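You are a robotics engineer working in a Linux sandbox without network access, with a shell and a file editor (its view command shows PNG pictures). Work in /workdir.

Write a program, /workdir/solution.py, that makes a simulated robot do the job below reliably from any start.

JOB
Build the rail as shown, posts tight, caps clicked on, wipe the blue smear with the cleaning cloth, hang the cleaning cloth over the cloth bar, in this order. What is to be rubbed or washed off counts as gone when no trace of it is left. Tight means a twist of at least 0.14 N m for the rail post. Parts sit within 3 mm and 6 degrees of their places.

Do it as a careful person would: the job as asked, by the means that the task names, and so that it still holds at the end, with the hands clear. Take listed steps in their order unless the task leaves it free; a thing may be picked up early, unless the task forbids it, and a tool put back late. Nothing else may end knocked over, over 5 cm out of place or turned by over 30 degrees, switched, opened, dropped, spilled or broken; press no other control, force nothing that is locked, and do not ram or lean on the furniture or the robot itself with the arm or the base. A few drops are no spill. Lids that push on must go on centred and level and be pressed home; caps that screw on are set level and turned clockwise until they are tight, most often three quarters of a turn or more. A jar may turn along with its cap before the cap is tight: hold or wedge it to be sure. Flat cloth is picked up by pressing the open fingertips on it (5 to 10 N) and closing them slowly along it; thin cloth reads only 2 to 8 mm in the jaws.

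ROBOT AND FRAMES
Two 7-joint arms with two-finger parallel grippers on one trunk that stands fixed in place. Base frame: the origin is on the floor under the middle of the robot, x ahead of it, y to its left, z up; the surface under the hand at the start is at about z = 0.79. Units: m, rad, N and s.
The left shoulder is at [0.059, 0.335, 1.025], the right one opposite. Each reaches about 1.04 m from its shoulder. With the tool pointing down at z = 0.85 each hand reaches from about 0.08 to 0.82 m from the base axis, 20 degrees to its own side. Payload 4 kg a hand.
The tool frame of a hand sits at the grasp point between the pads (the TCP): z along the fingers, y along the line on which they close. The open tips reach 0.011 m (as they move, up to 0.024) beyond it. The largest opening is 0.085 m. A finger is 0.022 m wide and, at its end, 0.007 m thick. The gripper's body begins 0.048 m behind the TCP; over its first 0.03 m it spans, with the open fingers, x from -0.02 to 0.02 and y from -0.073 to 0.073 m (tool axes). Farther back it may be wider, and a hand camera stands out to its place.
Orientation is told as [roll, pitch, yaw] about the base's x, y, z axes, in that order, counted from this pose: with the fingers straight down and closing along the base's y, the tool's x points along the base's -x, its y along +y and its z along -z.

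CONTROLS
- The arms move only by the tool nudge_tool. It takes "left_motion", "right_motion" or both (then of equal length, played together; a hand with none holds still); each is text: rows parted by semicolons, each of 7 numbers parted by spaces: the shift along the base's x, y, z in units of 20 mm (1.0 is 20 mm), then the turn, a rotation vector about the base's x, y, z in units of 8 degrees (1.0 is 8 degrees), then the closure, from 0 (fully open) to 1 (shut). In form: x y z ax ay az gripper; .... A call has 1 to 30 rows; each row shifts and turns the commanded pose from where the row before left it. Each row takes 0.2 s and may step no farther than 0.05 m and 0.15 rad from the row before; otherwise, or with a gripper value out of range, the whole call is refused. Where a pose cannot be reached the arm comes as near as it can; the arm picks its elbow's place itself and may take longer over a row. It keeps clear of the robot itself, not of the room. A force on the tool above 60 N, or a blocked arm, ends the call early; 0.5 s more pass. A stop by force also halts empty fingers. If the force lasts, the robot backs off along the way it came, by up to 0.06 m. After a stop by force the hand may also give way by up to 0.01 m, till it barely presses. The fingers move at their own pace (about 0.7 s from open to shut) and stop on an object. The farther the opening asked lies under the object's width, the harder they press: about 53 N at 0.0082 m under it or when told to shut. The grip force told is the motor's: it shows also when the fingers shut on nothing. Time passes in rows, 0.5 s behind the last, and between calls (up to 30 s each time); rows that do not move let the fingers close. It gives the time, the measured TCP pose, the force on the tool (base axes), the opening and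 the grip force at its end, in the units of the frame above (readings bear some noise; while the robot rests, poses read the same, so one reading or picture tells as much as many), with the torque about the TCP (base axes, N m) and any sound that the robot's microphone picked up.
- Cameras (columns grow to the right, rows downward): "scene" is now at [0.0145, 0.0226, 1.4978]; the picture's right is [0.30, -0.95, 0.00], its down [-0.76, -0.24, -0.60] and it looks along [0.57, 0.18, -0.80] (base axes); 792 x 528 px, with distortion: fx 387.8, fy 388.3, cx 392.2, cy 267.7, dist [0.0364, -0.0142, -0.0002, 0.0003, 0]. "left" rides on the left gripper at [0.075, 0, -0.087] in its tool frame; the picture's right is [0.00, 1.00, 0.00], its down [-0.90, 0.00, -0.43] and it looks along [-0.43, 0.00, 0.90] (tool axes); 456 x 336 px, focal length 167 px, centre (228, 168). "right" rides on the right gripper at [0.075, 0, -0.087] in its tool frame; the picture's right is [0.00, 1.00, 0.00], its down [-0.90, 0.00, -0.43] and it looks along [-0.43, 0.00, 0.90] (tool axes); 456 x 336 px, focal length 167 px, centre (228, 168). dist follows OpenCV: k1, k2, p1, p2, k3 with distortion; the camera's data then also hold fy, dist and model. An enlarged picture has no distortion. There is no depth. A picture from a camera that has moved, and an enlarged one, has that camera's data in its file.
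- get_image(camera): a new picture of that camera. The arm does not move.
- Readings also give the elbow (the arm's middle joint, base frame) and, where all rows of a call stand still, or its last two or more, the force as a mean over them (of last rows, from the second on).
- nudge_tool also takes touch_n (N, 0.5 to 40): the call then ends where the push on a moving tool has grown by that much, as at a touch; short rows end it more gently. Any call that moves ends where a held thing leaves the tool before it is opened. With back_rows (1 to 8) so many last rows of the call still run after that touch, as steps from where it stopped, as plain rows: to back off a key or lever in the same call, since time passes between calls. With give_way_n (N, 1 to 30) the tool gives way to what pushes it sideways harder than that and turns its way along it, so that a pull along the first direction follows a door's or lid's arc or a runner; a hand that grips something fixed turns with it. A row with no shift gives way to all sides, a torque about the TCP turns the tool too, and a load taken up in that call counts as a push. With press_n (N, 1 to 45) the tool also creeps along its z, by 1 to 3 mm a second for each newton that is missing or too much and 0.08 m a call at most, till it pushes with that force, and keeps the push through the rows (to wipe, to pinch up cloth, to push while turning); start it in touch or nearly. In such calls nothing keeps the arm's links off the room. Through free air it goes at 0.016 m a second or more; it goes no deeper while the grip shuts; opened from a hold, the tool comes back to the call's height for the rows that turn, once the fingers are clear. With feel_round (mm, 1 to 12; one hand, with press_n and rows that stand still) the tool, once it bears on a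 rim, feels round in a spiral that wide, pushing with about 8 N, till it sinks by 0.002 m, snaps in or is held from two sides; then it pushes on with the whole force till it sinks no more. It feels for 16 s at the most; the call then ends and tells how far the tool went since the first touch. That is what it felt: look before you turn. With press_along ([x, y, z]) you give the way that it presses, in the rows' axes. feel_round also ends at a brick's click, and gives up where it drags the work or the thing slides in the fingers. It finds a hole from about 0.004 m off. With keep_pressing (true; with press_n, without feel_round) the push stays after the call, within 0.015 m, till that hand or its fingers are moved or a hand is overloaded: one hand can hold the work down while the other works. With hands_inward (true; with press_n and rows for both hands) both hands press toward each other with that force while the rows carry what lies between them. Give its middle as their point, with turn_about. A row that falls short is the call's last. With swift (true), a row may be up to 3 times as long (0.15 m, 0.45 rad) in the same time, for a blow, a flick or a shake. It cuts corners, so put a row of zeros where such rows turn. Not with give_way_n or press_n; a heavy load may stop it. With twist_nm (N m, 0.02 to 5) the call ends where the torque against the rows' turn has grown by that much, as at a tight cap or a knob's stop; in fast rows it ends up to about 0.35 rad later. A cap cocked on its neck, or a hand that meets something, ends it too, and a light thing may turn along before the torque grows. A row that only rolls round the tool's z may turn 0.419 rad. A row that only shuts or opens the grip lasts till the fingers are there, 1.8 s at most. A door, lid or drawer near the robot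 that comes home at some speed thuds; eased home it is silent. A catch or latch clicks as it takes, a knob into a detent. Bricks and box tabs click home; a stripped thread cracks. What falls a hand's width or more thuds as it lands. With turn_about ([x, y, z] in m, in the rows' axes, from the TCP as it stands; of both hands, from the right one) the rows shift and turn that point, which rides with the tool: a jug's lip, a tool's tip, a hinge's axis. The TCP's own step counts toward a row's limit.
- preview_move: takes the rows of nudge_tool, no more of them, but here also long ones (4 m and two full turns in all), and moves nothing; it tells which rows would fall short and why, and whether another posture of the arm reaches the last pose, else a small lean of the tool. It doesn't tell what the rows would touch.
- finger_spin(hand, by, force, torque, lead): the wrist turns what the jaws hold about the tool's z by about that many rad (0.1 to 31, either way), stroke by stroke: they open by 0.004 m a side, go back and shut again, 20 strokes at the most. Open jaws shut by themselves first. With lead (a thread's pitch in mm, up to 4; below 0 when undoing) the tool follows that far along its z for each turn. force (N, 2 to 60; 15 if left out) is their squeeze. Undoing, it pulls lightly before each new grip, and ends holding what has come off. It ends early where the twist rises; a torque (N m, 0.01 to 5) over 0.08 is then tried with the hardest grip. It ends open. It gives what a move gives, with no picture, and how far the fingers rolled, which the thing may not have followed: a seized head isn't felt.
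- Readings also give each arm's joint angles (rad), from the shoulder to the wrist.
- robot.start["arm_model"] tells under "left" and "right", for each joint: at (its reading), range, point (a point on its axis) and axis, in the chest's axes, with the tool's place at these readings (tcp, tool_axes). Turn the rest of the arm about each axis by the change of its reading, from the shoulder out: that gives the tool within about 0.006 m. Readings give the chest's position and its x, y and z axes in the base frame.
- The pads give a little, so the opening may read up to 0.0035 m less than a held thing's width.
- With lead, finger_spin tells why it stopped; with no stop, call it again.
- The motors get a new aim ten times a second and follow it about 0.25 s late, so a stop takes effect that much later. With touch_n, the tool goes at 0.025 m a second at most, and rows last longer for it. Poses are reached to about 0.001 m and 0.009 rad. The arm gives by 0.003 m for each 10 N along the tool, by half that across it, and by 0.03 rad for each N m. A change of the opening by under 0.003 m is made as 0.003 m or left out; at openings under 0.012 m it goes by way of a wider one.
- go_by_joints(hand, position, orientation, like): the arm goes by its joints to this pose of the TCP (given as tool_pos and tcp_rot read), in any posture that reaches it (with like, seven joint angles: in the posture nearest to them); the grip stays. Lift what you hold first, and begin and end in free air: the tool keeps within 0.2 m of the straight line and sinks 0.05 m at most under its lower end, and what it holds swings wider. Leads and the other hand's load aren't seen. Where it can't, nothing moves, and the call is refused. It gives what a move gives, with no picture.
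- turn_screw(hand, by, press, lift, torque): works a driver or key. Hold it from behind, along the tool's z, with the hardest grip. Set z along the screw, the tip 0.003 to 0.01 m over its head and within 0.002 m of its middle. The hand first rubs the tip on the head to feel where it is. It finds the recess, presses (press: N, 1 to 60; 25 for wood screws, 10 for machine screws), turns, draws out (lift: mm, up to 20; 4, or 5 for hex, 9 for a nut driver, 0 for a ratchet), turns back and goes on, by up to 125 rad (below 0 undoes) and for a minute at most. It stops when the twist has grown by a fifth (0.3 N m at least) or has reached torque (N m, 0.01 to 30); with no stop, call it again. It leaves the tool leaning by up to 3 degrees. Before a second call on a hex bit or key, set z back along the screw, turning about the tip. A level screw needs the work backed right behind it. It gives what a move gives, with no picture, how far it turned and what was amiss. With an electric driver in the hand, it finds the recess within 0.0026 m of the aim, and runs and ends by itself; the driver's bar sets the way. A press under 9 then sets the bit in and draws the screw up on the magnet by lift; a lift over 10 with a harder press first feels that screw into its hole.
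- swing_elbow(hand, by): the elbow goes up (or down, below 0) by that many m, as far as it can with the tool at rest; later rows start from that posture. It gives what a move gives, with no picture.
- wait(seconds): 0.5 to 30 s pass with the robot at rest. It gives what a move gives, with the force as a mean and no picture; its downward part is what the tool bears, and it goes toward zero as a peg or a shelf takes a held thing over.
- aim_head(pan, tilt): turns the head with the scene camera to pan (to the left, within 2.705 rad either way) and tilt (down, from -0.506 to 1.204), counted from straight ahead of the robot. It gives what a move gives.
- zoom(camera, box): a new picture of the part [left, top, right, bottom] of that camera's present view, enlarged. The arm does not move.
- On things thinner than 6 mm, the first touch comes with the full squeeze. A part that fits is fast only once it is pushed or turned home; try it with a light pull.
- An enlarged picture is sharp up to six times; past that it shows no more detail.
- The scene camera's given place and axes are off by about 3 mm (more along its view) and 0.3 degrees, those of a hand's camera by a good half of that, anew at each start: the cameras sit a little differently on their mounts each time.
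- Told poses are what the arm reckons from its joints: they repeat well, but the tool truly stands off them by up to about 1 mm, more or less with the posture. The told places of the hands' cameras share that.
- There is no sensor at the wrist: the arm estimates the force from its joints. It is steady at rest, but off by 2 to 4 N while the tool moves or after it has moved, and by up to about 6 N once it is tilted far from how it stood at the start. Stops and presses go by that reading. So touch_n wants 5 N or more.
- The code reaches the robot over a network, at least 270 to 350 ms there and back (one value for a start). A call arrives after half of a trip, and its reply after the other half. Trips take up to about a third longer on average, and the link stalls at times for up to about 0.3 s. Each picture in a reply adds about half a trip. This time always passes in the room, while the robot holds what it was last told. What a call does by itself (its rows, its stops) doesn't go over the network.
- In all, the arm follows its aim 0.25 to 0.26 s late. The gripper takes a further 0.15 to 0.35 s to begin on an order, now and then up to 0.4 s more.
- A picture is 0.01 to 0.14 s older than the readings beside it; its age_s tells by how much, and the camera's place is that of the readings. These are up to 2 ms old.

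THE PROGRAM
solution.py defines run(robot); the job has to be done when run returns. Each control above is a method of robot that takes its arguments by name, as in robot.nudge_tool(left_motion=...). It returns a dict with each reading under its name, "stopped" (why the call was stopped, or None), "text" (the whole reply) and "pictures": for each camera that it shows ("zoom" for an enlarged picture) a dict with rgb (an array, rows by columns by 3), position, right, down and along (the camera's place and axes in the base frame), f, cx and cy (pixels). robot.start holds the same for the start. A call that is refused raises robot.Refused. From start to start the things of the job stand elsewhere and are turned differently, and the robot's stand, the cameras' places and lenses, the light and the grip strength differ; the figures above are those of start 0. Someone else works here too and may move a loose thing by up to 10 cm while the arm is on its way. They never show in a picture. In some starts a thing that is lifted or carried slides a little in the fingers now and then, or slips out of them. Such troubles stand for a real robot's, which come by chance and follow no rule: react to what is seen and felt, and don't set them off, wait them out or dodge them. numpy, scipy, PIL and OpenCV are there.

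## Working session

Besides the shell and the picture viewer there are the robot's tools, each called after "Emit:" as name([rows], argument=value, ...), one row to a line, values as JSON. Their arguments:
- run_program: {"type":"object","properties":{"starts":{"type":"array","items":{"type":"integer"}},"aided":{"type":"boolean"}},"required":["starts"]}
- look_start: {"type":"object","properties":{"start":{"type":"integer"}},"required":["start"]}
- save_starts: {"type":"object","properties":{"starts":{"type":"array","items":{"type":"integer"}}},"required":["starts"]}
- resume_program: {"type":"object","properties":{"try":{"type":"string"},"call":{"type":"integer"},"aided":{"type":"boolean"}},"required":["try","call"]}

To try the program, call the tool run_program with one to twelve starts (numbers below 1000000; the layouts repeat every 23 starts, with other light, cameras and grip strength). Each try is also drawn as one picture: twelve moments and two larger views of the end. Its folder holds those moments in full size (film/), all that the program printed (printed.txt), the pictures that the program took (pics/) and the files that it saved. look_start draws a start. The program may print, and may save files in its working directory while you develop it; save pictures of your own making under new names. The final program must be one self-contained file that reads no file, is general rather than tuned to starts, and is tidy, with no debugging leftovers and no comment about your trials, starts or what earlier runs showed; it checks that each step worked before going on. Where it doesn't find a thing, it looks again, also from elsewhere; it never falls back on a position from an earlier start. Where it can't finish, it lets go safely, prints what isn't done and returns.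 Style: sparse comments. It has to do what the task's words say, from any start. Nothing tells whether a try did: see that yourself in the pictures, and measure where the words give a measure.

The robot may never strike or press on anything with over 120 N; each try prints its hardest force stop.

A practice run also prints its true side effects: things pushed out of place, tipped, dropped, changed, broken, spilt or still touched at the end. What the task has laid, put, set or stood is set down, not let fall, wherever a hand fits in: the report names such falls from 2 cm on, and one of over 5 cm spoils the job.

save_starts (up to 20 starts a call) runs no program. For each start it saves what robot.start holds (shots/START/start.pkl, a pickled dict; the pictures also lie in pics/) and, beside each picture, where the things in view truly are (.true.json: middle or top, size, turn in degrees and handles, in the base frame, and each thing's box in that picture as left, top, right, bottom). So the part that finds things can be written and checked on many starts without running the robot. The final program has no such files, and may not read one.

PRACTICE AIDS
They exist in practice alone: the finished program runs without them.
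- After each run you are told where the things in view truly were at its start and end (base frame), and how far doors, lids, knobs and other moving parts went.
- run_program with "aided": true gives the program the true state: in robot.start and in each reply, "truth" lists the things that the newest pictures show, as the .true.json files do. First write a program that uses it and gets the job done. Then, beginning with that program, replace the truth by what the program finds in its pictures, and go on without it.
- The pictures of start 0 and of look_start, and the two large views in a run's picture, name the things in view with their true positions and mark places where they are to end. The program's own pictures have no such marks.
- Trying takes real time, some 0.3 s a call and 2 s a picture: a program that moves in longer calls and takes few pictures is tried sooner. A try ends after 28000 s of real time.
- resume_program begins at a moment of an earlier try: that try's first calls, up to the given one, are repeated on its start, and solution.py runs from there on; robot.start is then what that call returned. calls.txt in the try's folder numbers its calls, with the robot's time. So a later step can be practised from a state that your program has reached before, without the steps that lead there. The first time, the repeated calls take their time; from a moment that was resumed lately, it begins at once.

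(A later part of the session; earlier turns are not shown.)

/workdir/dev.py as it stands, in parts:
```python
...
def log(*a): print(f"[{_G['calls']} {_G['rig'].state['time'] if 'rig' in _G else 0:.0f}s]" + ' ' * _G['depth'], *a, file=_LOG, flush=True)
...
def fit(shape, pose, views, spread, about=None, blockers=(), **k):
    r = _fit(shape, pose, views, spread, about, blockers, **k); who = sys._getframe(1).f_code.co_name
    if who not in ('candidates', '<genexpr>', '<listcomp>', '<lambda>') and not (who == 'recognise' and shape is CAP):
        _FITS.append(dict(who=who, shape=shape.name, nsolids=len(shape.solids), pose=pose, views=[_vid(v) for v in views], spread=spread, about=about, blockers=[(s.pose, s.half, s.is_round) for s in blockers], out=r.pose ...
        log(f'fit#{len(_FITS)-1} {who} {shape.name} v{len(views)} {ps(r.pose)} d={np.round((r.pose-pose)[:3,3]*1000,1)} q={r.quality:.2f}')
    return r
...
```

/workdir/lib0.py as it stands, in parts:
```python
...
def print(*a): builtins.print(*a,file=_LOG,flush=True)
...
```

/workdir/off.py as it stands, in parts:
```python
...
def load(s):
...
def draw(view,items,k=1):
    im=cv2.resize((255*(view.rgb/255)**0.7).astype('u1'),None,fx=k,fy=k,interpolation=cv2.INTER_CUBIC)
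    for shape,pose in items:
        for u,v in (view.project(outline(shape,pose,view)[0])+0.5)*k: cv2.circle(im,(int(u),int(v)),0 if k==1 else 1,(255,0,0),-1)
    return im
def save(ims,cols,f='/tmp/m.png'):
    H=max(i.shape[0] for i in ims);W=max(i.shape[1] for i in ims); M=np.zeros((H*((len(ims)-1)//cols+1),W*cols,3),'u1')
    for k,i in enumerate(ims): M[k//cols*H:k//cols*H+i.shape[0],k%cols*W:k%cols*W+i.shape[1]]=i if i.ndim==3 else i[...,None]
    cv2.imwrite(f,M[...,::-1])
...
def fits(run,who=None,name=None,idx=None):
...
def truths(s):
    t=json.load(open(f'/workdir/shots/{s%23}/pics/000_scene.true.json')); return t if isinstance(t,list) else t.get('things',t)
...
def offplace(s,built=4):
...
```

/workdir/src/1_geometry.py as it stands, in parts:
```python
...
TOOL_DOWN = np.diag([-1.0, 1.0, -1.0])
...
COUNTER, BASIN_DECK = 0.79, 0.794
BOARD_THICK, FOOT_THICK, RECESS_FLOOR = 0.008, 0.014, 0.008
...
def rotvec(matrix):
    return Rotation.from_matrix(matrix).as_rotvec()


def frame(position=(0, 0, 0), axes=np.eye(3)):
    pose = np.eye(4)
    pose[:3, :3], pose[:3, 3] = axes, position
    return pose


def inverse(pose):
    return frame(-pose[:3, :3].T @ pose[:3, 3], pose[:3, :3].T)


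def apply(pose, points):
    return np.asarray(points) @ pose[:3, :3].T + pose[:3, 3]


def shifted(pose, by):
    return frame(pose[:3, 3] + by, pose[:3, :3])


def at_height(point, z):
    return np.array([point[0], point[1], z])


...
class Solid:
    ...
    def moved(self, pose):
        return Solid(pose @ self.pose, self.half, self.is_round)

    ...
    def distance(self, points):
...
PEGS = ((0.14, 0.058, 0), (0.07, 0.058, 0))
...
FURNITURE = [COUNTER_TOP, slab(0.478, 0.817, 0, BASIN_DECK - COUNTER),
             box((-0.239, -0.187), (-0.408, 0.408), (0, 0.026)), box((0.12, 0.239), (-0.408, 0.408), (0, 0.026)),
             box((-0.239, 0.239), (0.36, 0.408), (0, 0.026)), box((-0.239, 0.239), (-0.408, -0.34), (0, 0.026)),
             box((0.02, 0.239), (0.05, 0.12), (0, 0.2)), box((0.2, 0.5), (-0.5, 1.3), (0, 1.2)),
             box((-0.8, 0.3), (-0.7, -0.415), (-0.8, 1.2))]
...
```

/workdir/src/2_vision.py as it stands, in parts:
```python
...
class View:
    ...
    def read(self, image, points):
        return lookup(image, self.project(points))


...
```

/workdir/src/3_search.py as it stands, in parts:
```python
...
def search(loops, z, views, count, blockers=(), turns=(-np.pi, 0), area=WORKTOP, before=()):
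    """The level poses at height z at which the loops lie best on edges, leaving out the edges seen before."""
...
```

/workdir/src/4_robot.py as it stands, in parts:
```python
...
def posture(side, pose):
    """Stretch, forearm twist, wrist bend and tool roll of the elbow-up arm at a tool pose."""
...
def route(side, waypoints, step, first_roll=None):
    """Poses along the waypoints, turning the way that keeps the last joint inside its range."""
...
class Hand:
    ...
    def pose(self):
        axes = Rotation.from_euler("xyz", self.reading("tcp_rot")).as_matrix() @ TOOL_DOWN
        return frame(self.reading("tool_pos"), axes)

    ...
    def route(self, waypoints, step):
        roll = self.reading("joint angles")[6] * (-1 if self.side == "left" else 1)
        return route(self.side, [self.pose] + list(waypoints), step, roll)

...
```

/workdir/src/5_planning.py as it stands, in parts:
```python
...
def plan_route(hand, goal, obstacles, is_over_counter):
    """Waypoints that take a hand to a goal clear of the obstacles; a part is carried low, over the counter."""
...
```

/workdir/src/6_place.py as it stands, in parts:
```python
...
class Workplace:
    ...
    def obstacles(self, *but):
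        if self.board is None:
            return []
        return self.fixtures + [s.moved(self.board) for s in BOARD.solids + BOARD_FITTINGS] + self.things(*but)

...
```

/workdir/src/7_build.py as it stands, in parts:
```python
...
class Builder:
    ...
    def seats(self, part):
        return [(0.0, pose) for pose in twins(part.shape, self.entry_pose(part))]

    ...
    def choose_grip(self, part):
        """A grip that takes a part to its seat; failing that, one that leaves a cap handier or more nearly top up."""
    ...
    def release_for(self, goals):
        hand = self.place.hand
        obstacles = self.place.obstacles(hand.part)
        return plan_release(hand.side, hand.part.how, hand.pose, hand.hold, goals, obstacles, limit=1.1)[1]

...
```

View /workdir/runs/024_start12/film.png

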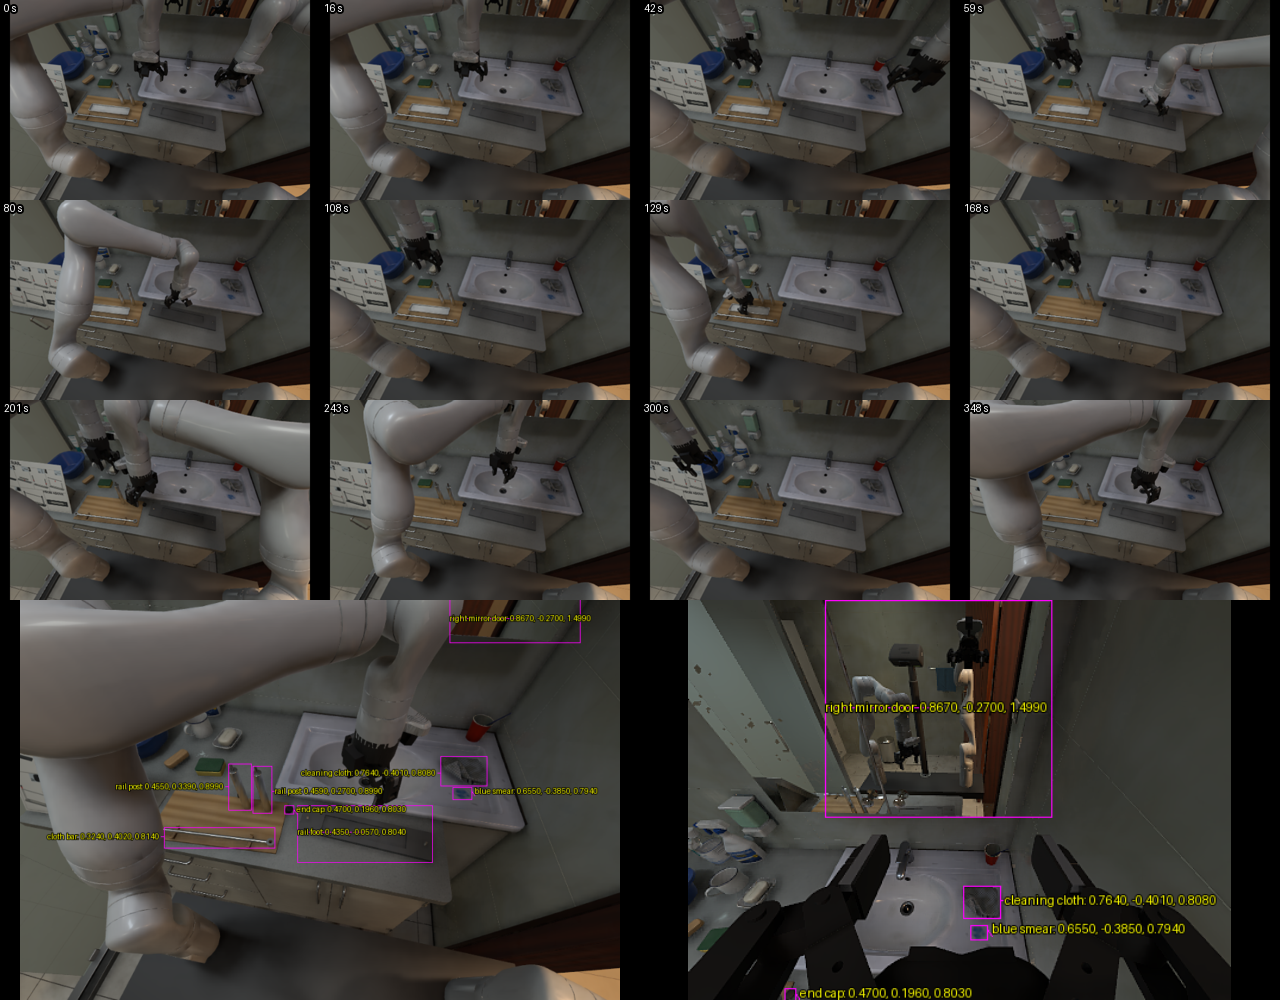

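```bash
cd /workdir && cat off.py ed.py; n=$(grep -n "FAULT drop cloth" runs/024_start13/log.txt | cut -d: -f1); ./lg 024_start13 $((n-12)) $((n+400)) 150 | grep -v "~ nudge\|-> False" | head -90
```

```text
import pickle,glob,time
for f in sorted(glob.glob('/workdir/src/[1-9]*.py')): exec(compile(open(f).read(),f,'exec'))
np.set_printoptions(precision=4,suppress=True,linewidth=170)
def load(s):
    D,st=pickle.load(open(f'/workdir/runs/014_start{s}/data.pkl','rb'))
    cor={'left':np.eye(4),'scene':np.eye(4)}; V={}
    for tag,cam,q,state in D: V.setdefault(tag,[]).append(View(q,cor[cam],robot_solids(state,'left')+robot_solids(state,'right')))
    T={}
    for t in st['truth']:
        if 'yaw' in t:
            c=np.array(t['centre'])
            if t['name'] not in('cloth bar','end cap'): c[2]=t['foot_top_z'][0]
            T.setdefault(t['name'],[]).append(frame(c,turn(np.radians(t['yaw'])*Z)))
    return V,T,cor
def draw(view,items,k=1):
    im=cv2.resize((255*(view.rgb/255)**0.7).astype('u1'),None,fx=k,fy=k,interpolation=cv2.INTER_CUBIC)
    for shape,pose in items:
        for u,v in (view.project(outline(shape,pose,view)[0])+0.5)*k: cv2.circle(im,(int(u),int(v)),0 if k==1 else 1,(255,0,0),-1)
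    return im
def save(ims,cols,f='/tmp/m.png'):
    H=max(i.shape[0] for i in ims);W=max(i.shape[1] for i in ims); M=np.zeros((H*((len(ims)-1)//cols+1),W*cols,3),'u1')
    for k,i in enumerate(ims): M[k//cols*H:k//cols*H+i.shape[0],k%cols*W:k%cols*W+i.shape[1]]=i if i.ndim==3 else i[...,None]
    cv2.imwrite(f,M[...,::-1])
def ps(p): return f"{np.round(p[:3,3]*1000,1)} yaw {np.degrees(heading(p[:3,0])):.2f} tilt {np.degrees(angle_between(p[:3,2],Z)):.1f}"
def fits(run,who=None,name=None,idx=None):
    VS,FS=pickle.load(open(f'/workdir/runs/{run}/fits.pkl','rb'))
    for i,f in enumerate(FS):
        if (who and f['who'] not in who) or (name and f['shape'] not in name) or (idx is not None and i not in idx): continue
        vs=[]
        for n,cor in f['views']:
            png,told,ff,c,bl=VS[n]
            vs.append(View(dict(rgb=cv2.imdecode(png,1),position=told[:3,3],right=told[:3,0],down=told[:3,1],along=told[:3,2],f=ff[0],fy=ff[1],cx=c[0]+.5,cy=c[1]+.5),cor,[Solid(*b) for b in bl]))
        g=dict(f,i=i,run=run,views=vs,blockers=[Solid(*b) for b in f['blockers']])
        S={s.name:s for s in (FOOT,TRAY,POST,BAR,CAP,BOARD,CAP_HOLE)}[f['shape']]
        if S is FOOT:
            for x in (STUD_X,-STUD_X)[:(f['nsolids']-3)//2]: S=S.joined(POST,frame((x,0,FOOT_THICK)))
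        g['S']=S; yield g
def show(f,pose=None,S=None):
    return [cv2.resize(draw(v,[(S or f['S'],f['out'] if pose is None else pose)],2 if v.rgb.shape[1]<500 else 1.15),(456,336),interpolation=cv2.INTER_AREA) for v in f['views']]
import json
def pic(path):
    j=json.load(open(path.replace('.png','.json'))); j['rgb']=cv2.imread(path)[...,::-1].copy()
    return View(j,np.eye(4),[])
def jet(a): return cv2.applyColorMap((255*a.clip(0,1)).astype('u1'),cv2.COLORMAP_JET)[...,::-1]
def truths(s):
    t=json.load(open(f'/workdir/shots/{s%23}/pics/000_scene.true.json')); return t if isinstance(t,list) else t.get('things',t)
class FakeRig:
    def __init__(s):
        s.state={}; s.hands={k:Hand(s,k) for k in SHOULDER}
def offplace(s,built=4):
    T=truths(s); d={k['name']:k for k in T}; p=Workplace(FakeRig())
    p.basin=frame(at_height(np.array(d['blue smear']['centre'])+(0.106,0.243,0),COUNTER))
    y=np.radians(d['rail foot']['yaw']); y=y-np.pi if y>0 else y
    p.foot=frame(at_height(d['rail foot']['centre'],COUNTER),turn(y*Z))
    t=d.get('parts board') or d['drip tray']; R=turn(np.radians(t['yaw'])*Z); p.board=frame(at_height(t['centre']+R@(0,0.006*(t['name']=='drip tray'),0),COUNTER),R)
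    p.furnish()
    for k,q in enumerate(p.parts):
        if k<built: q.pose,q.seated,q.fast=p.foot@q.seat,True,True
    return p,Builder(p)
def ed(f,*reps):
    import glob; f=glob.glob(f'/workdir/src/{f}*')[0] if isinstance(f,int) else f
    s=open(f).read()
    for a,b in zip(reps[::2],reps[1::2]):
        if '...' in a and a.count('\n')==0 and a not in s:
            x,y=a.split('...'); assert s.count(x)==1,(x,s.count(x)); i=s.index(x); j=s.index(y,i+1) if y else len(s); s=s[:i]+b+s[j:]
        else:
            assert s.count(a)==1,(a,s.count(a)); s=s.replace(a,b)
    open(f,'w').write(s)
[342 718s]   fit#327 recognise cloth bar v6 (341.3 410.6 814.6 yaw -93.5 tilt 21.6) q=0.75
[342 718s]   -> True
[342 718s] pick cloth bar
[342 718s]  plan_grip left cloth bar w0.012 (341.3 410.6 814.6 yaw -93.5 tilt 21.6)
[342 718s]   -> (341.3 410.6 826.6 yaw -93.5 tilt 180.0)
[347 726s]  fit#328 pick cloth bar v3 (340.9 410.8 814.6 yaw -93.5 tilt 21.6) d=[-0.5  0.2  0. ] q=0.67
[350 735s] insert cloth bar (381.8 -70.9 1002.0 yaw -104.8 tilt 158.4)
[350 735s]  FAULT drop cloth bar (341.0 411.0 849.2 yaw -93.7 tilt 21.6) 5
[352 739s]  SETBACK the cloth bar has slipped
[352 739s] recover
[353 742s]  ~ wait r (479.1 -319.0 1555.6 yaw 3.0 tilt 105.4) w0.0416 g0.0 {'seconds': 2}
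[355 745s] locate cloth bar
[360 750s]  fit#329 track_board parts board v4 (402.7 410.0 790.0 yaw -90.8 tilt 0.0) d=[-0.2 -0.3  0. ] q=0.68
[360 750s]  candidates cloth bar [. . . .]
[360 750s]   -> [(389.5 573.5 814.0 yaw -155.8 tilt 0.0) (333.5 639.5 801.0 yaw -130.4 tilt 0.0) (501.5 99.5 814.0 yaw -50.7 tilt 0.0) (365.5 603.5 80
[360 750s]  inspect cloth bar (389.5 573.5 814.0 yaw -155.8 tilt 0.0)
[366 761s]   fit#331 fitted cloth bar v4 (387.0 573.9 815.4 yaw -156.4 tilt 12.1) d=[-2.5  0.4  1.4] q=0.17
[366 761s]   fit#332 fitted cloth bar v4 (387.0 573.1 814.5 yaw -155.9 tilt 6.2) d=[-2.5 -0.4  0.5] q=0.15
[366 761s]   fit#333 fitted cloth bar v4 (384.5 579.2 819.3 yaw -155.6 tilt 4.3) d=[-5.   5.7  5.3] q=0.16
[366 761s]   fit#334 fitted cloth bar v4 (387.6 581.5 802.2 yaw -156.6 tilt 5.7) d=[-6.9  0.6 -2.8] q=0.17
[366 761s]   fit#335 fitted cloth bar v4 (392.1 574.9 811.5 yaw -156.0 tilt 3.2) d=[-1.  -2.8  2. ] q=0.16
[366 761s]   fit#336 fitted cloth bar v4 (396.4 566.8 819.3 yaw -154.0 tilt 3.3) d=[ 4.7 -7.7  5.3] q=0.16
[366 761s]   fit#337 fitted cloth bar v4 (398.6 571.3 819.3 yaw -152.9 tilt 10.4) d=[8.5 0.1 0.8] q=0.18
[366 761s]   fit#338 fitted cloth bar v4 (389.8 572.8 808.3 yaw -156.9 tilt 4.1) d=[-1.2 -4.  -1.2] q=0.17
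[366 761s]   fit#339 fitted cloth bar v4 (387.0 573.1 814.5 yaw -155.9 tilt 6.2) d=[-2.5 -0.4  0.5] q=0.15
[366 761s]   fit#340 fitted cloth bar v4 (386.7 574.6 826.5 yaw -154.1 tilt 6.8) d=[-1.3  4.3  8. ] q=0.16
[366 761s]   fit#341 fitted cloth bar v4 (388.6 568.9 829.5 yaw -153.8 tilt 5.1) d=[1.9 1.8 6.5] q=0.17
[366 761s]   fit#342 fitted cloth bar v4 (388.8 569.3 812.3 yaw -155.8 tilt 3.8) d=[ 1.5 -3.3 -1.7] q=0.16
[366 761s]   fit#343 fitted cloth bar v4 (380.9 574.9 820.7 yaw -156.2 tilt 4.5) d=[-5.   5.6  2.2] q=0.17
[366 761s]   fit#344 fitted cloth bar v4 (381.2 559.8 821.7 yaw -156.5 tilt 1.5) d=[-3.3 -6.3 -1.3] q=0.17
[366 761s]   fit#345 fitted cloth bar v4 (377.2 557.0 830.9 yaw -156.4 tilt 8.0) d=[-5.8 -5.8  3.4] q=0.17
[366 761s]   fit#346 fitted cloth bar v4 (389.6 566.4 819.6 yaw -158.1 tilt 6.6) d=[ 5.8 -2.   1.1] q=0.15
[366 761s]   fit#347 fitted cloth bar v4 (380.7 560.9 823.5 yaw -155.6 tilt 11.3) d=[-1.6 -4.2  0.5] q=0.17
[366 761s]   fit#348 fitted cloth bar v4 (379.4 559.8 825.4 yaw -156.8 tilt 5.3) d=[-1.6 -2.1 -2.1] q=0.17
[366 761s]   fit#349 fitted cloth bar v4 (377.8 553.8 828.9 yaw -155.5 tilt 17.0) d=[-1.7 -4.9 -3.1] q=0.17
[366 761s]   fit#350 fitted cloth bar v4 (388.0 569.3 831.2 yaw -154.2 tilt 7.1) d=[-0.5  0.4  1.7] q=0.17
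[366 761s]   fit#351 recognise cloth bar v4 (388.0 569.3 831.2 yaw -154.2 tilt 7.1) q=0.17
[366 761s]  inspect cloth bar (333.5 639.5 801.0 yaw -130.4 tilt 0.0)
[372 772s]   fit#352 fitted cloth bar v4 (330.8 642.3 801.7 yaw -130.3 tilt 8.7) d=[-2.7  2.8  0.7] q=0.17
[372 772s]   fit#353 fitted cloth bar v4 (336.2 647.1 803.8 yaw -129.3 tilt 1.4) d=[2.7 7.6 2.8] q=0.17
[372 772s]   fit#354 fitted cloth bar v4 (332.1 636.6 801.7 yaw -131.4 tilt 5.3) d=[-1.4 -2.9  0.7] q=0.17
[372 772s]   fit#355 fitted cloth bar v4 (337.9 654.1 795.1 yaw -130.3 tilt 16.4) d=[0.3 6.5 3.1] q=0.20
[372 772s]   fit#356 fitted cloth bar v4 (339.7 652.2 790.1 yaw -131.3 tilt 3.7) d=[ 3.4  7.8 -6.4] q=0.17
[372 772s]   fit#357 fitted cloth bar v4 (325.8 642.6 802.2 yaw -130.7 tilt 6.1) d=[-9.1  1.4  1.2] q=0.19
[372 772s]   fit#358 fitted cloth bar v4 (327.1 639.6 805.0 yaw -129.5 tilt 10.1) d=[-6.6  1.6 -0.5] q=0.18
[372 772s]   fit#359 fitted cloth bar v4 (331.8 646.0 798.0 yaw -130.5 tilt 10.7) d=[-3.   3.3  1.5] q=0.17
[372 772s]   fit#360 fitted cloth bar v4 (336.2 647.1 803.8 yaw -129.3 tilt 1.4) d=[2.7 7.6 2.8] q=0.17
[372 772s]   fit#361 fitted cloth bar v4 (326.5 630.5 805.1 yaw -130.8 tilt 6.2) d=[-5.6 -5.8 -0.4] q=0.18
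[372 772s]   fit#362 fitted cloth bar v4 (327.3 626.3 809.5 yaw -129.3 tilt 5.8) d=[-3.5 -6.8 -0.5] q=0.19
[372 772s]   fit#363 fitted cloth bar v4 (324.1 631.0 807.5 yaw -130.2 tilt 3.5) d=[-7.9 -6.7  6.5] q=0.18
[372 772s]   fit#364 fitted cloth bar v4 (321.0 637.1 808.2 yaw -132.3 tilt 4.0) d=[-9.7  2.5  2.7] q=0.19
[372 772s]   fit#365 fitted cloth bar v4 (324.1 632.7 812.3 yaw -130.0 tilt 18.4) d=[-5.3  1.3  2.3] q=0.21
[372 772s]   fit#366 fitted cloth bar v4 (321.4 631.7 809.9 yaw -130.3 tilt 14.2) d=[-6.5  3.5 -4.6] q=0.20
[372 772s]   fit#367 fitted cloth bar v4 (326.5 638.9 803.3 yaw -131.5 tilt 10.2) d=[-2.7  6.  -2.2] q=0.16
[372 772s]   fit#368 fitted cloth bar v4 (319.3 627.7 816.8 yaw -131.8 tilt 5.7) d=[-8.5 -1.9  6.8] q=0.19
[372 772s]   fit#369 fitted cloth bar v4 (318.9 628.5 813.5 yaw -131.5 tilt 2.4) d=[-7.6  2.  -1. ] q=0.20
[372 772s]   fit#370 fitted cloth bar v4 (314.6 625.7 809.1 yaw -130.2 tilt 14.5) d=[-10.5   2.4  -9.9] q=0.18
[372 772s]   fit#371 fitted cloth bar v4 (315.5 632.1 805.6 yaw -130.7 tilt 20.6) d=[-8.5 -0.6 -6.7] q=0.19
[372 772s]   fit#372 recognise cloth bar v4 (324.1 632.7 812.3 yaw -130.0 tilt 18.4) q=0.21
[372 772s]  inspect cloth bar (501.5 99.5 814.0 yaw -50.7 tilt 0.0)
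[380 783s]   fit#373 fitted cloth bar v6 (503.8 100.5 815.0 yaw -51.6 tilt 5.3) d=[2.3 1.  1. ] q=0.18
[380 783s]   fit#374 fitted cloth bar v6 (503.2 100.2 811.3 yaw -51.5 tilt 1.4) d=[ 1.7  0.7 -2.7] q=0.18
[380 783s]   fit#375 fitted cloth bar v6 (502.9 99.9 811.8 yaw -51.7 tilt 7.3) d=[ 1.4  0.4 -2.2] q=0.18
[380 783s]   fit#376 fitted cloth bar v6 (506.2 101.7 809.5 yaw -50.7 tilt 0.8) d=[-1.8  1.1  4.5] q=0.20
[380 783s]   fit#377 fitted cloth bar v6 (501.4 98.4 814.0 yaw -52.6 tilt 4.0) d=[-2.6 -2.6  4.5] q=0.17
[380 783s]   fit#378 fitted cloth bar v6 (500.6 98.5 813.1 yaw -52.3 tilt 2.5) d=[ 0.6 -2.8 -0.9] q=0.18
[380 783s]   fit#379 fitted cloth bar v6 (493.7 94.0 824.5 yaw -54.8 tilt 12.9) d=[-2.4 -7.6  6. ] q=0.18
[380 783s]   fit#380 fitted cloth bar v6 (507.5 102.9 808.0 yaw -50.1 tilt 0.4) d=[ 2.   3.8 -1.5] q=0.18
[380 783s]   fit#381 fitted cloth bar v6 (503.2 100.2 811.3 yaw -51.5 tilt 1.4) d=[ 1.7  0.7 -2.7] q=0.18
[380 783s]   fit#382 fitted cloth bar v6 (503.3 100.1 815.3 yaw -51.7 tilt 3.3) d=[ 5.8  0.3 -3.2] q=0.17
[380 783s]   fit#383 fitted cloth bar v6 (494.2 93.8 820.7 yaw -55.0 tilt 6.9) d=[ 0.6 -6.4 -2.3] q=0.19
[380 783s]   fit#384 fitted cloth bar v6 (494.0 95.5 824.8 yaw -49.7 tilt 5.1) d=[-9.  -2.2 10.8] q=0.18
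[380 783s]   fit#385 fitted cloth bar v6 (493.2 95.5 825.0 yaw -49.9 tilt 2.9) d=[-5.8 -2.6  6.5] q=0.18
[380 783s]   fit#386 fitted cloth bar v6 (493.4 96.1 828.9 yaw -49.9 tilt 11.2) d=[-1.6 -2.3  5.9] q=0.17
[380 783s]   fit#387 fitted cloth bar v6 (499.9 98.3 817.1 yaw -52.6 tilt 3.5) d=[  8.8  -0.5 -10.4] q=0.18
[380 783s]   fit#388 fitted cloth bar v6 (497.7 99.1 816.5 yaw -47.8 tilt 4.9) d=[-2.7  2.9 -2. ] q=0.17
[380 783s]   fit#389 fitted cloth bar v6 (494.7 95.9 824.3 yaw -49.4 tilt 4.7) d=[-1.8 -0.7  1.3] q=0.19
[380 783s]   fit#390 fitted cloth bar v6 (493.9 95.6 825.2 yaw -49.7 tilt 5.0) d=[ 1.4 -1.4 -2.3] q=0.19
[380 783s]   fit#391 fitted cloth bar v6 (492.2 94.9 828.8 yaw -50.2 tilt 9.9) d=[ 3.7 -2.4 -3.2] q=0.17
[380 783s]   fit#392 fitted cloth bar v6 (506.4 102.9 809.3 yaw -50.2 tilt 1.0) d=[ 0.2  1.2 -0.3] q=0.18
[380 783s]   fit#393 recognise cloth bar v6 (506.2 101.7 809.5 yaw -50.7 tilt 0.8) q=0.20
[380 783s]  inspect cloth bar (365.5 603.5 801.0 yaw -145.4 tilt 0.0)
[386 797s]   fit#394 fitted cloth bar v4 (366.4 605.1 799.3 yaw -145.6 tilt 4.0) d=[ 0.9  1.6 -1.7] q=0.19
[386 797s]   fit#395 fitted cloth bar v4 (366.0 605.8 798.1 yaw -145.4 tilt 4.5) d=[ 0.5  2.3 -2.9] q=0.20
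[386 797s]   fit#396 fitted cloth bar v4 (365.2 605.7 794.9 yaw -145.9 tilt 2.4) d=[-0.3  2.2 -6.1] q=0.19
[386 797s]   fit#397 fitted cloth bar v4 (365.5 606.5 795.2 yaw -145.2 tilt 3.1) d=[-4.6 -4.6  3.2] q=0.20
[386 797s]   fit#398 fitted cloth bar v4 (364.6 607.9 792.7 yaw -144.8 tilt 1.5) d=[-4.1 -0.1 -3.8] q=0.18
[386 797s]   fit#399 fitted cloth bar v4 (365.1 599.5 801.1 yaw -144.2 tilt 3.1) d=[-2.2 -5.3  0.1] q=0.17
[386 797s]   fit#400 fitted cloth bar v4 (365.1 599.0 804.5 yaw -143.8 tilt 15.7) d=[-1.  -2.6 -1. ] q=0.18
[386 797s]   fit#401 fitted cloth bar v4 (363.7 603.6 797.2 yaw -146.3 tilt 6.7) d=[-3.1 -3.   0.7] q=0.20
```

```bash
cd /workdir && sed -i "s/if who not in ('candidates', '<genexpr>'/if who not in ('fitted', 'candidates', '<genexpr>'/" dev.py; grep -v "fitted" runs/024_start13/log.txt > /tmp/l.txt; grep -n "SETBACK\|recognise cloth bar" /tmp/l.txt | cut -c1-130 | awk 'NR>4' | head -40; cat > /tmp/a.py <<'E'
exec(open('/workdir/off.py').read())
F=list(fits('024_start13',['candidates'],['cloth bar']))
print([f['i'] for f in F])
f=F[1]
save([cv2.resize(draw(v,[]),(640,427)) for v in f['views']],2)
E
python3 /tmp/a.py
```

```text
351:[372 772s]   fit#372 recognise cloth bar v4 (324.1 632.7 812.3 yaw -130.0 tilt 18.4) q=0.21
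356:[380 783s]   fit#393 recognise cloth bar v6 (506.2 101.7 809.5 yaw -50.7 tilt 0.8) q=0.20
361:[386 797s]   fit#414 recognise cloth bar v4 (366.0 605.8 798.1 yaw -145.4 tilt 4.5) q=0.20
370:[399 815s]   fit#437 recognise cloth bar v6 (311.9 99.2 803.7 yaw -97.8 tilt 9.8) q=0.16
375:[407 827s]   fit#458 recognise cloth bar v6 (431.9 426.2 808.3 yaw -104.1 tilt 0.9) q=0.19
380:[413 840s]   fit#479 recognise cloth bar v4 (556.2 640.2 814.3 yaw -169.9 tilt 6.5) q=0.22
389:[425 862s]   fit#502 recognise cloth bar v5 (613.6 238.4 805.7 yaw -30.6 tilt 3.8) q=0.18
394:[433 874s]   fit#523 recognise cloth bar v6 (346.2 179.3 811.8 yaw -124.5 tilt 3.3) q=0.17
399:[439 885s]   fit#544 recognise cloth bar v4 (620.5 291.6 827.7 yaw -14.3 tilt 8.6) q=0.16
408:[451 904s]   fit#567 recognise cloth bar v5 (397.0 615.9 817.1 yaw -162.8 tilt 6.6) q=0.19
413:[458 915s]   fit#588 recognise cloth bar v5 (387.5 632.9 808.4 yaw -170.5 tilt 9.2) q=0.19
418:[466 926s]   fit#609 recognise cloth bar v6 (331.9 250.2 809.8 yaw -97.5 tilt 3.8) q=0.28
420:[466 926s]  SETBACK the cloth bar is not to be found
432:[481 950s]   fit#632 recognise cloth bar v6 (504.4 101.1 814.0 yaw -51.2 tilt 4.2) q=0.19
437:[488 962s]   fit#653 recognise cloth bar v5 (332.6 248.6 810.8 yaw -97.6 tilt 25.3) q=0.28
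442:[494 974s]   fit#674 recognise cloth bar v4 (386.6 566.1 821.2 yaw -157.8 tilt 8.8) q=0.19
447:[501 984s]   fit#695 recognise cloth bar v5 (373.3 620.8 815.2 yaw -175.4 tilt 4.3) q=0.19
456:[512 1004s]   fit#718 recognise cloth bar v4 (560.2 647.5 804.8 yaw -171.0 tilt 7.5) q=0.20
461:[520 1016s]   fit#739 recognise cloth bar v6 (430.1 426.6 806.7 yaw -103.4 tilt 0.5) q=0.19
471:[528 1031s]   SETBACK the left hand did not get where it was sent
490:[544 1054s]   SETBACK the left hand did not get where it was sent
509:[560 1078s]   SETBACK the left hand did not get where it was sent
528:[576 1103s]   SETBACK the left hand did not get where it was sent
547:[592 1129s]   SETBACK the left hand did not get where it was sent
565:[607 1153s]   SETBACK the left hand did not get where it was sent
583:[622 1177s]   SETBACK the left hand did not get where it was sent
601:[637 1199s]   SETBACK the left hand did not get where it was sent
619:[652 1222s]   SETBACK the left hand did not get where it was sent
637:[667 1246s]   SETBACK the left hand did not get where it was sent
640:[668 1247s] SETBACK the left hand did not get where it was sent
[8, 330, 416, 481, 546, 611, 697, 741, 743, 745, 747, 749, 751, 753, 755, 757]
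```

View /tmp/m.png

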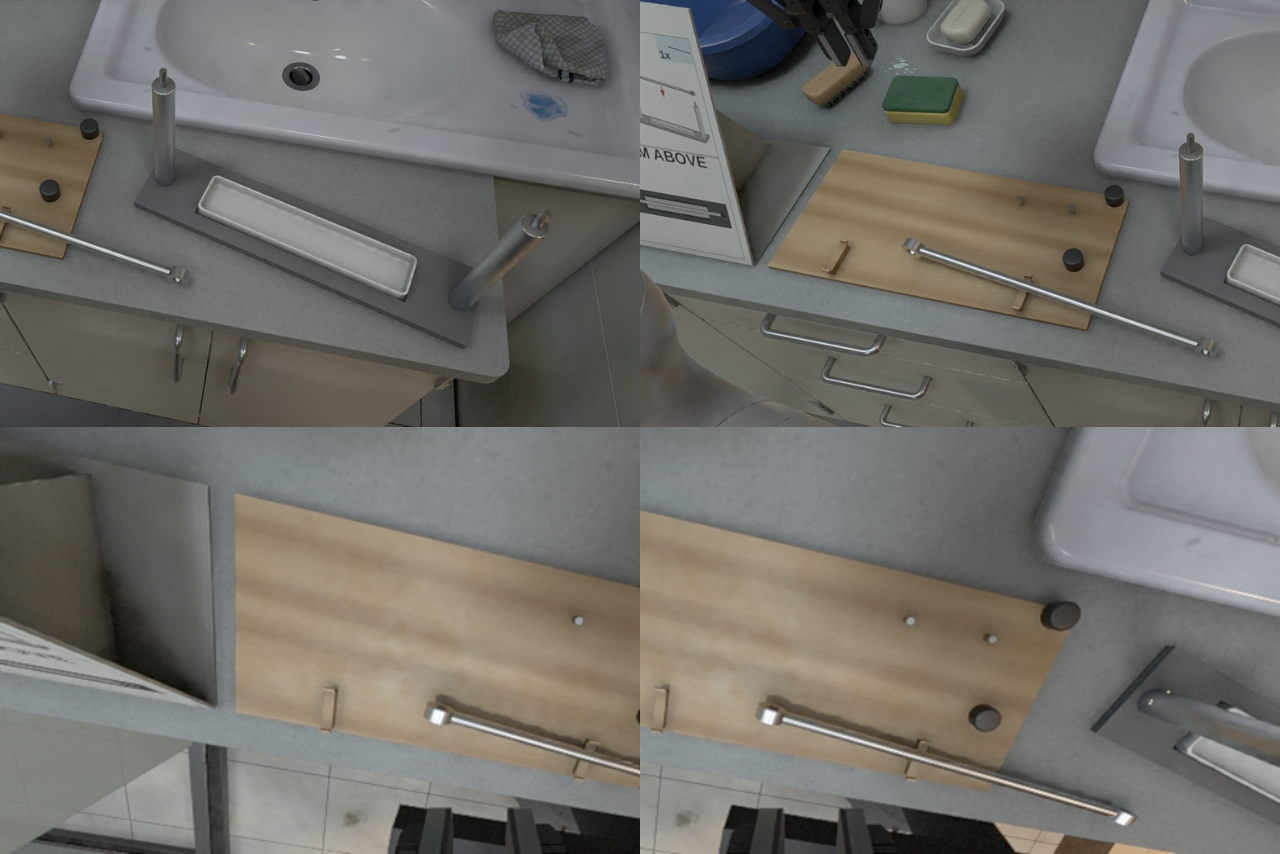

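```bash
cd /workdir && for f in runs/0{19,20,21,22,24}_start*/log.txt; do grep -B1 "! stopped.*left the tool" $f | grep "~ nudge" | sed "s|^|$(basename $(dirname $f)) |; s/ q\[.*//; s/ F\[[^]]*\]//"; done 2>/dev/null | cut -c1-140; sed -n 464,472p /tmp/l.txt | cut -c1-250
```

```text
020_start1 [367 743s]  ~ nudge l (321.2 410.3 856.3 yaw -88.7 tilt 168.5) w0.0000 g42.5
020_start1 [415 807s]  ~ nudge l (319.8 409.9 856.1 yaw -88.6 tilt 168.4) w0.0000 g42.4
021_start13 [255 591s]  ~ nudge l (332.7 414.6 862.1 yaw 89.2 tilt 162.9) w0.0000 g43.8
022_start10 [89 125s]  ~ nudge l (433.0 358.8 860.8 yaw 91.6 tilt 179.6) w0.0504 g0.0
022_start10 [116 161s]  ~ nudge l (433.8 359.0 866.0 yaw 91.6 tilt 179.8) w0.0500 g0.2
022_start8 [263 613s]  ~ nudge l (332.8 279.1 861.2 yaw 87.6 tilt 163.1) w0.0000 g38.8
024_start1 [89 134s]  ~ nudge l (384.7 413.3 857.3 yaw 91.3 tilt 163.0) w0.0509 g0.1
024_start5 [89 135s]  ~ nudge l (406.1 323.2 879.4 yaw 90.0 tilt 179.5) w0.0504 g0.0
024_start5 [302 649s]  ~ nudge l (439.3 303.5 980.2 yaw -89.9 tilt 168.8) w0.0000 g36.3
[523 1025s]   ~ nudge l (414.4 316.6 1090.0 yaw -48.7 tilt 179.8) F[-0.1  2.  -0.3] w0.0319 g0.0 q[ 2.  -0.4  1.6  1.6  0.4  1.5  0.4] e[0.14 0.47 1.41] 
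[526 1029s]   ~ nudge l (380.6 30.5 1089.9 yaw -49.0 tilt 179.3) F[-0.3 -0.2 -1.7] w0.0319 g0.1 q[ 3.1 -0.6  1.7  1.4  0.6  1.6 -0.4] e[0.3  0.34 1.37] 
[526 1029s]   ! left hand out of reach, approached as far as the arm can: row 10 (row 10: joint 1 at its end (1 is at the shoulder); short by 0.005 m and 0.0 rad)
[527 1030s]   ~ nudge l (381.0 30.8 1090.0 yaw -49.0 tilt 179.3) F[-1.   1.1 -0.1] w0.0319 g0.1 q[ 3.1 -0.7  1.6  1.4  0.7  1.7 -0.5] e[0.31 0.34 1.36] 
[527 1030s]   ! left hand out of reach, approached as far as the arm can: row 1 (row 1: joint 1 at its end (1 is at the shoulder); short by 0.008 m and 0.0 rad)
[528 1031s]   ~ nudge l (381.6 29.5 1090.8 yaw -49.0 tilt 179.3) F[-0.3 -0.5  0.7] w0.0319 g0.0 q[ 3.1 -0.6  1.7  1.4  0.6  1.7 -0.5] e[0.3  0.34 1.37] 
[528 1031s]   ! left hand out of reach, approached as far as the arm can: row 1 (row 1: joint 1 at its end (1 is at the shoulder); short by 0.008 m and 0.0 rad)
[528 1031s]   SETBACK the left hand did not get where it was sent
[528 1031s] recover
```

```bash
cd /workdir && cat > /tmp/q.py <<'E'
import re,glob,numpy as np,sys
for f in sorted(glob.glob('runs/02[1-9]_start*/log.txt')):
    out=[]
    for h in 'lr':
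        Q=np.array([[float(x) for x in m.group(1).split()] for l in open(f) if re.search(r'~ \w+ +'+h+' ',l) for m in [re.search(r' q\[([^]]*)\]',l)] if m][3:])
        out.append(f"{h} q1 {Q[:,0].min():.1f}..{Q[:,0].max():.1f} q2 {Q[:,1].min():.1f} q3 {Q[:,2].min():.1f}..{Q[:,2].max():.1f}")
    print(f.split('/')[1],*out)
E
python3 /tmp/q.py; python3 - <<'E'
import pickle
s=pickle.load(open('/workdir/shots/0/start.pkl','rb'))
m=s['arm_model']['left']
print(type(m), m.keys() if isinstance(m,dict) else '')
for j in m['joints']: print(j['range'],j['axis'])
E
```

```text
021_start10 l q1 -0.6..0.9 q2 -0.3 q3 -1.2..0.4 r q1 -0.3..0.4 q2 -0.3 q3 -0.8..0.3
021_start11 l q1 -0.5..3.1 q2 -1.3 q3 -1.5..2.8 r q1 -0.4..1.7 q2 -0.3 q3 -0.7..1.0
021_start12 l q1 -0.4..1.0 q2 -0.5 q3 -1.3..0.9 r q1 -0.3..0.6 q2 -0.3 q3 -0.8..0.2
021_start13 l q1 -0.5..1.0 q2 -0.3 q3 -1.2..0.6 r q1 -0.4..0.5 q2 -0.3 q3 -0.9..-0.0
021_start14 l q1 -1.0..1.1 q2 -0.4 q3 -1.5..0.8 r q1 -0.4..0.4 q2 -0.3 q3 -0.8..0.0
021_start15 l q1 0.0..1.5 q2 0.1 q3 -0.7..1.0 r q1 -0.4..0.9 q2 -0.3 q3 -1.3..0.3
021_start16 l q1 -0.4..1.1 q2 -0.0 q3 -0.9..0.9 r q1 -0.2..1.2 q2 -0.3 q3 -1.0..1.5
021_start18 l q1 -0.7..0.9 q2 0.0 q3 -1.5..0.6 r q1 -0.3..0.9 q2 -0.3 q3 -0.8..0.9
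021_start21 l q1 -0.8..0.9 q2 -0.3 q3 -1.7..0.7 r q1 -0.3..1.0 q2 -0.3 q3 -0.8..0.9
021_start22 l q1 -0.7..0.8 q2 -0.0 q3 -1.2..0.6 r q1 -0.2..1.0 q2 -0.3 q3 -0.7..1.3
021_start6 l q1 -0.2..1.0 q2 -0.2 q3 -0.9..0.5 r q1 -0.3..0.4 q2 -0.3 q3 -0.8..0.1
021_start7 l q1 -0.5..0.9 q2 -0.2 q3 -1.2..0.6 r q1 -0.3..0.6 q2 -0.3 q3 -0.8..0.2
022_start10 l q1 -0.5..1.0 q2 -0.3 q3 -1.2..0.6 r q1 -0.3..0.5 q2 -0.3 q3 -0.8..0.3
022_start11 l q1 -0.4..1.1 q2 -0.4 q3 -1.2..0.8 r q1 -0.3..0.7 q2 -0.3 q3 -0.7..1.0
022_start15 l q1 -1.5..1.3 q2 -0.3 q3 -1.5..1.2 r q1 -0.4..0.7 q2 -0.3 q3 -1.0..-0.0
022_start16 l q1 -0.6..0.9 q2 0.0 q3 -1.0..0.5 r q1 -0.2..1.0 q2 -0.3 q3 -0.8..0.9
022_start18 l q1 -0.6..0.9 q2 0.0 q3 -1.3..0.8 r q1 -0.3..0.9 q2 -0.3 q3 -0.8..0.9
022_start19 l q1 -0.5..3.1 q2 -0.8 q3 -0.7..2.8 r q1 -1.0..0.7 q2 -0.3 q3 -1.1..0.2
022_start20 l q1 -0.5..1.1 q2 -0.1 q3 -1.3..0.9 r q1 -0.3..1.0 q2 -0.3 q3 -0.7..1.5
022_start4 l q1 -0.9..0.9 q2 -0.0 q3 -1.5..0.7 r q1 -0.3..1.1 q2 -0.3 q3 -0.8..0.9
022_start40 l q1 -1.0..0.7 q2 0.0 q3 -1.5..0.9 r q1 -0.2..0.9 q2 -0.3 q3 -0.7..0.9
022_start6 l q1 -0.2..1.0 q2 -0.2 q3 -0.9..0.5 r q1 -0.3..0.5 q2 -0.3 q3 -0.8..0.1
022_start8 l q1 -0.5..1.1 q2 -0.2 q3 -1.5..0.8 r q1 -0.3..0.6 q2 -0.3 q3 -0.9..0.0
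022_start9 l q1 -0.6..1.1 q2 -0.3 q3 -1.5..0.7 r q1 -0.3..0.6 q2 -0.3 q3 -0.9..-0.0
<class 'dict'> dict_keys(['at', 'range', 'point', 'axis', 'slides', 'tcp', 'tool_axes'])Traceback (most recent call last):
  File "/tmp/q.py", line 6, in <module>
    out.append(f"{h} q1 {Q[:,0].min():.1f}..{Q[:,0].max():.1f} q2 {Q[:,1].min():.1f} q3 {Q[:,2].min():.1f}..{Q[:,2].max():.1f}")
                         ~^^^^^
IndexError: too many indices for array: array is 1-dimensional, but 2 were indexed
Traceback (most recent call last):
  File "<stdin>", line 5, in <module>
KeyError: 'joints'
```

```bash
cd /workdir && cat >> off.py <<'E'
def set_hand(h,pose,opening):
    s=h.rig.state; s[h.side+'_tool_pos']=pose[:3,3]; s[h.side+'_tcp_rot']=Rotation.from_matrix(pose[:3,:3]@TOOL_DOWN).as_euler('xyz'); s[h.side+'_width']=opening
    s[h.side+'_joint angles']=[0]*6+[posture(h.side,pose)[3]*(-1 if h.side=='left' else 1)]
def fill(p,s):
    T=truths(s)
    p.parts[0].pose=p.parts[0].pose if p.parts[0].fast else p.board@frame((0,-0.006,BOARD_THICK))
    for post,peg in zip(p.posts,PEGS):
        if not post.fast: post.pose=p.board@frame(at_height(peg,BOARD_THICK))
    if not p.bar.fast: p.bar.pose=p.board@frame((0,-0.07,0.024))
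    for q,t in zip(p.parts[4:],[t for t in T if t['name']=='end cap']):
        if not q.fast: q.pose=frame(t['centre'])
E
cat > rt.py <<'E'
import sys; exec(open('/workdir/off.py').read())
for s in range(int(sys.argv[1]),23,int(sys.argv[2])):
    line=[]
    for k in map(int,sys.argv[3]):
        p,b=offplace(s,k); fill(p,s); part=p.parts[k]
        if part.pose is None: continue
        side,how,grip=b.choose_grip(part); h=p.hand=p.rig.hands[side]; h.part,h.hold=part,inverse(grip)@part.pose
        set_hand(h,shifted(grip,0.035*Z),how.width); rel=b.release_for(b.seats(part))
        if rel is None: line.append('norel'); continue
        W=plan_route(h,shifted(rel,(how.entry+.022)*Z),p.obstacles(part),getattr(p,'room_on_counter',None) or p.is_over_counter); R=h.route(W,.01)
        M=np.array([apply(r@h.hold,part.shape.middle) for r in R]); L=np.linalg.norm(np.diff(M,axis=0),axis=1)
        front=M[:,0].min()-(p.basin[0,3]-.503); bas=min(FURNITURE[1].moved(p.basin).distance(at_height(m,COUNTER)) for m in M)
        line.append(f"{k}{side[0]} t{np.degrees(sum(np.linalg.norm(rotvec(a[:3,:3]@c[:3,:3].T)) for a,c in zip(R,R[1:]))):3.0f} f{front*1000:3.0f} b{bas*1000:3.0f} L{L.sum():.2f} h{(L@(M[1:,2]-M[0,2]+.035))/L.sum()*1000:3.0f}")
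    print(s,' | '.join(line),flush=True)
E
(python3 rt.py 0 2 01234 > /tmp/r0.txt & python3 rt.py 1 2 01234 > /tmp/r1.txt; wait); sort -n /tmp/r0.txt /tmp/r1.txt
```

```text
0 0l t172 f  9 b 94 L0.59 h 52 | 1l t 52 f196 b 64 L0.50 h 39 | 2l t 37 f144 b 81 L0.21 h 39 | 3l t175 f 72 b 94 L0.65 h193 | 4l t 67 f196 b  0 L0.86 h114
1 0l t177 f -0 b120 L0.67 h 83 | 1l t 57 f157 b 71 L0.52 h 38 | 2l t 27 f131 b 89 L0.23 h 39 | 3l t  3 f 63 b120 L0.69 h160 | 4l t210 f157 b 22 L0.90 h155
2 0l t184 f  9 b105 L0.61 h 52 | 1l t 49 f146 b 64 L0.53 h 38 | 2l t 34 f172 b 73 L0.23 h 39 | 3l t  4 f 72 b105 L0.70 h 90 | 4l t 41 f146 b  0 L1.01 h 90
3 0l t163 f 17 b122 L0.58 h 52 | 1l t 75 f199 b 51 L0.50 h 38 | 2l t 28 f 81 b 83 L0.25 h 39 | 3l t 17 f 80 b 44 L0.70 h 90 | 4r t 26 f203 b 13 L0.59 h163
4 0l t183 f  9 b117 L0.59 h 52 | 1l t 48 f137 b 64 L0.51 h 39 | 2l t 33 f157 b 78 L0.21 h 39 | 3l t  3 f 69 b117 L0.68 h 92 | 4l t 93 f 27 b127 L0.94 h 99
5 0l t173 f  9 b115 L0.60 h 52 | 1l t 85 f171 b 64 L0.53 h 38 | 2l t 38 f126 b 84 L0.24 h 39 | 3l t  7 f 72 b115 L0.69 h193 | 4l t100 f172 b 10 L0.86 h102
6 0l t 22 f 94 b136 L0.55 h 52 | 1l t 52 f 58 b 64 L0.54 h 38 | 2l t 22 f198 b 65 L0.25 h 39 | 3l t 22 f 68 b136 L0.74 h 75 | 4l t221 f 58 b190 L0.92 h118
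7 0l t192 f  9 b109 L0.60 h 52 | 1l t 57 f116 b 64 L0.52 h 39 | 2l t 27 f194 b 66 L0.22 h 39 | 3l t 12 f 72 b109 L0.68 h 78 | 4l t196 f 31 b148 L0.87 h 92
8 0l t189 f  9 b121 L0.57 h 52 | 1l t 54 f114 b 64 L0.50 h 39 | 2l t 24 f172 b 74 L0.20 h 39 | 3l t  9 f 72 b121 L0.70 h 77 | 4l t 36 f 86 b136 L0.60 h171
9 0l t184 f  9 b133 L0.58 h 52 | 1l t 49 f118 b 64 L0.52 h 38 | 2l t 34 f144 b 81 L0.22 h 39 | 3l t  4 f 53 b133 L0.69 h 91 | 4l t126 f118 b 19 L1.05 h165
10 0l t182 f -2 b138 L0.60 h 52 | 1l t 79 f123 b 73 L0.53 h 38 | 2l t 32 f129 b 90 L0.23 h 39 | 3l t  2 f 48 b138 L0.70 h159 | 4l t208 f123 b 14 L0.79 h140
11 0l t168 f -4 b112 L0.60 h 52 | 1l t 80 f177 b 77 L0.51 h 38 | 2l t 33 f117 b 98 L0.23 h 39 | 3l t169 f 59 b 34 L0.73 h159 | 4l t195 f187 b  0 L0.83 h121
12 0l t187 f  3 b 87 L0.60 h 52 | 1l t 68 f164 b 63 L0.51 h 38 | 2l t 22 f190 b 69 L0.21 h 39 | 3l t  7 f 66 b 87 L0.71 h 76 | 4l t 11 f164 b 10 L0.65 h198
13 0l t194 f 12 b136 L0.60 h 52 | 1l t 59 f 80 b 64 L0.54 h 39 | 2l t 29 f176 b 70 L0.23 h 39 | 3l t 14 f 68 b136 L0.73 h 75 | 4l t 75 f 80 b 32 L0.68 h198
14 0l t193 f125 b139 L0.96 h210 | 1l t 28 f 86 b 73 L0.54 h 39 | 2l t 28 f164 b 82 L0.24 h 39 | 3l t 13 f 61 b139 L0.73 h 92 | 4l t226 f 57 b178 L0.99 h148
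15 0l t204 f131 b132 L0.95 h209 | 1l t 69 f 59 b 67 L0.52 h 39 | 2l t 39 f196 b 59 L0.23 h 39 | 3l t208 f 67 b132 L0.61 h161 | 4l t 83 f 59 b133 L0.77 h141
16 0l t 15 f 57 b123 L0.57 h 52 | 1l t 45 f 96 b 81 L0.51 h 39 | 2l t 30 f182 b 78 L0.21 h 39 | 3l t 15 f 53 b123 L0.66 h 79 | 4l t 16 f 92 b 62 L0.67 h172
17 0l t172 f -2 b109 L0.59 h 52 | 1l t 52 f187 b 70 L0.50 h 38 | 2l t 22 f123 b 93 L0.22 h 39 | 3l t172 f 61 b109 L0.65 h193 | 4l t 80 f187 b  0 L0.86 h126
18 0l t179 f  9 b118 L0.59 h 52 | 1l t 59 f149 b 64 L0.51 h 38 | 2l t 29 f143 b 81 L0.22 h 39 | 3l t  1 f 68 b118 L0.68 h160 | 4l t213 f149 b  6 L0.92 h155
19 0l t188 f -2 b103 L0.68 h 83 | 1l t 53 f142 b 71 L0.53 h 39 | 2l t 38 f180 b 76 L0.23 h 39 | 3l t191 f 61 b103 L0.67 h194 | 4l t189 f142 b  0 L0.85 h178
20 0l t177 f  9 b 95 L0.61 h 52 | 1l t 42 f179 b 64 L0.53 h 38 | 2l t 27 f159 b 76 L0.23 h 39 | 3l t  3 f 59 b 95 L0.78 h 85 | 4l t 96 f179 b  7 L0.87 h102
21 0l t171 f  8 b116 L0.58 h 52 | 1l t 51 f180 b 63 L0.50 h 38 | 2l t 36 f116 b 89 L0.22 h 39 | 3l t  9 f 71 b116 L0.65 h193 | 4l t111 f180 b  0 L0.80 h112
22 0l t183 f -0 b120 L0.59 h 52 | 1l t 48 f141 b 68 L0.52 h 38 | 2l t 18 f147 b 84 L0.22 h 39 | 3l t  3 f 63 b120 L0.69 h 91 | 4l t 46 f141 b  0 L1.02 h146
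```

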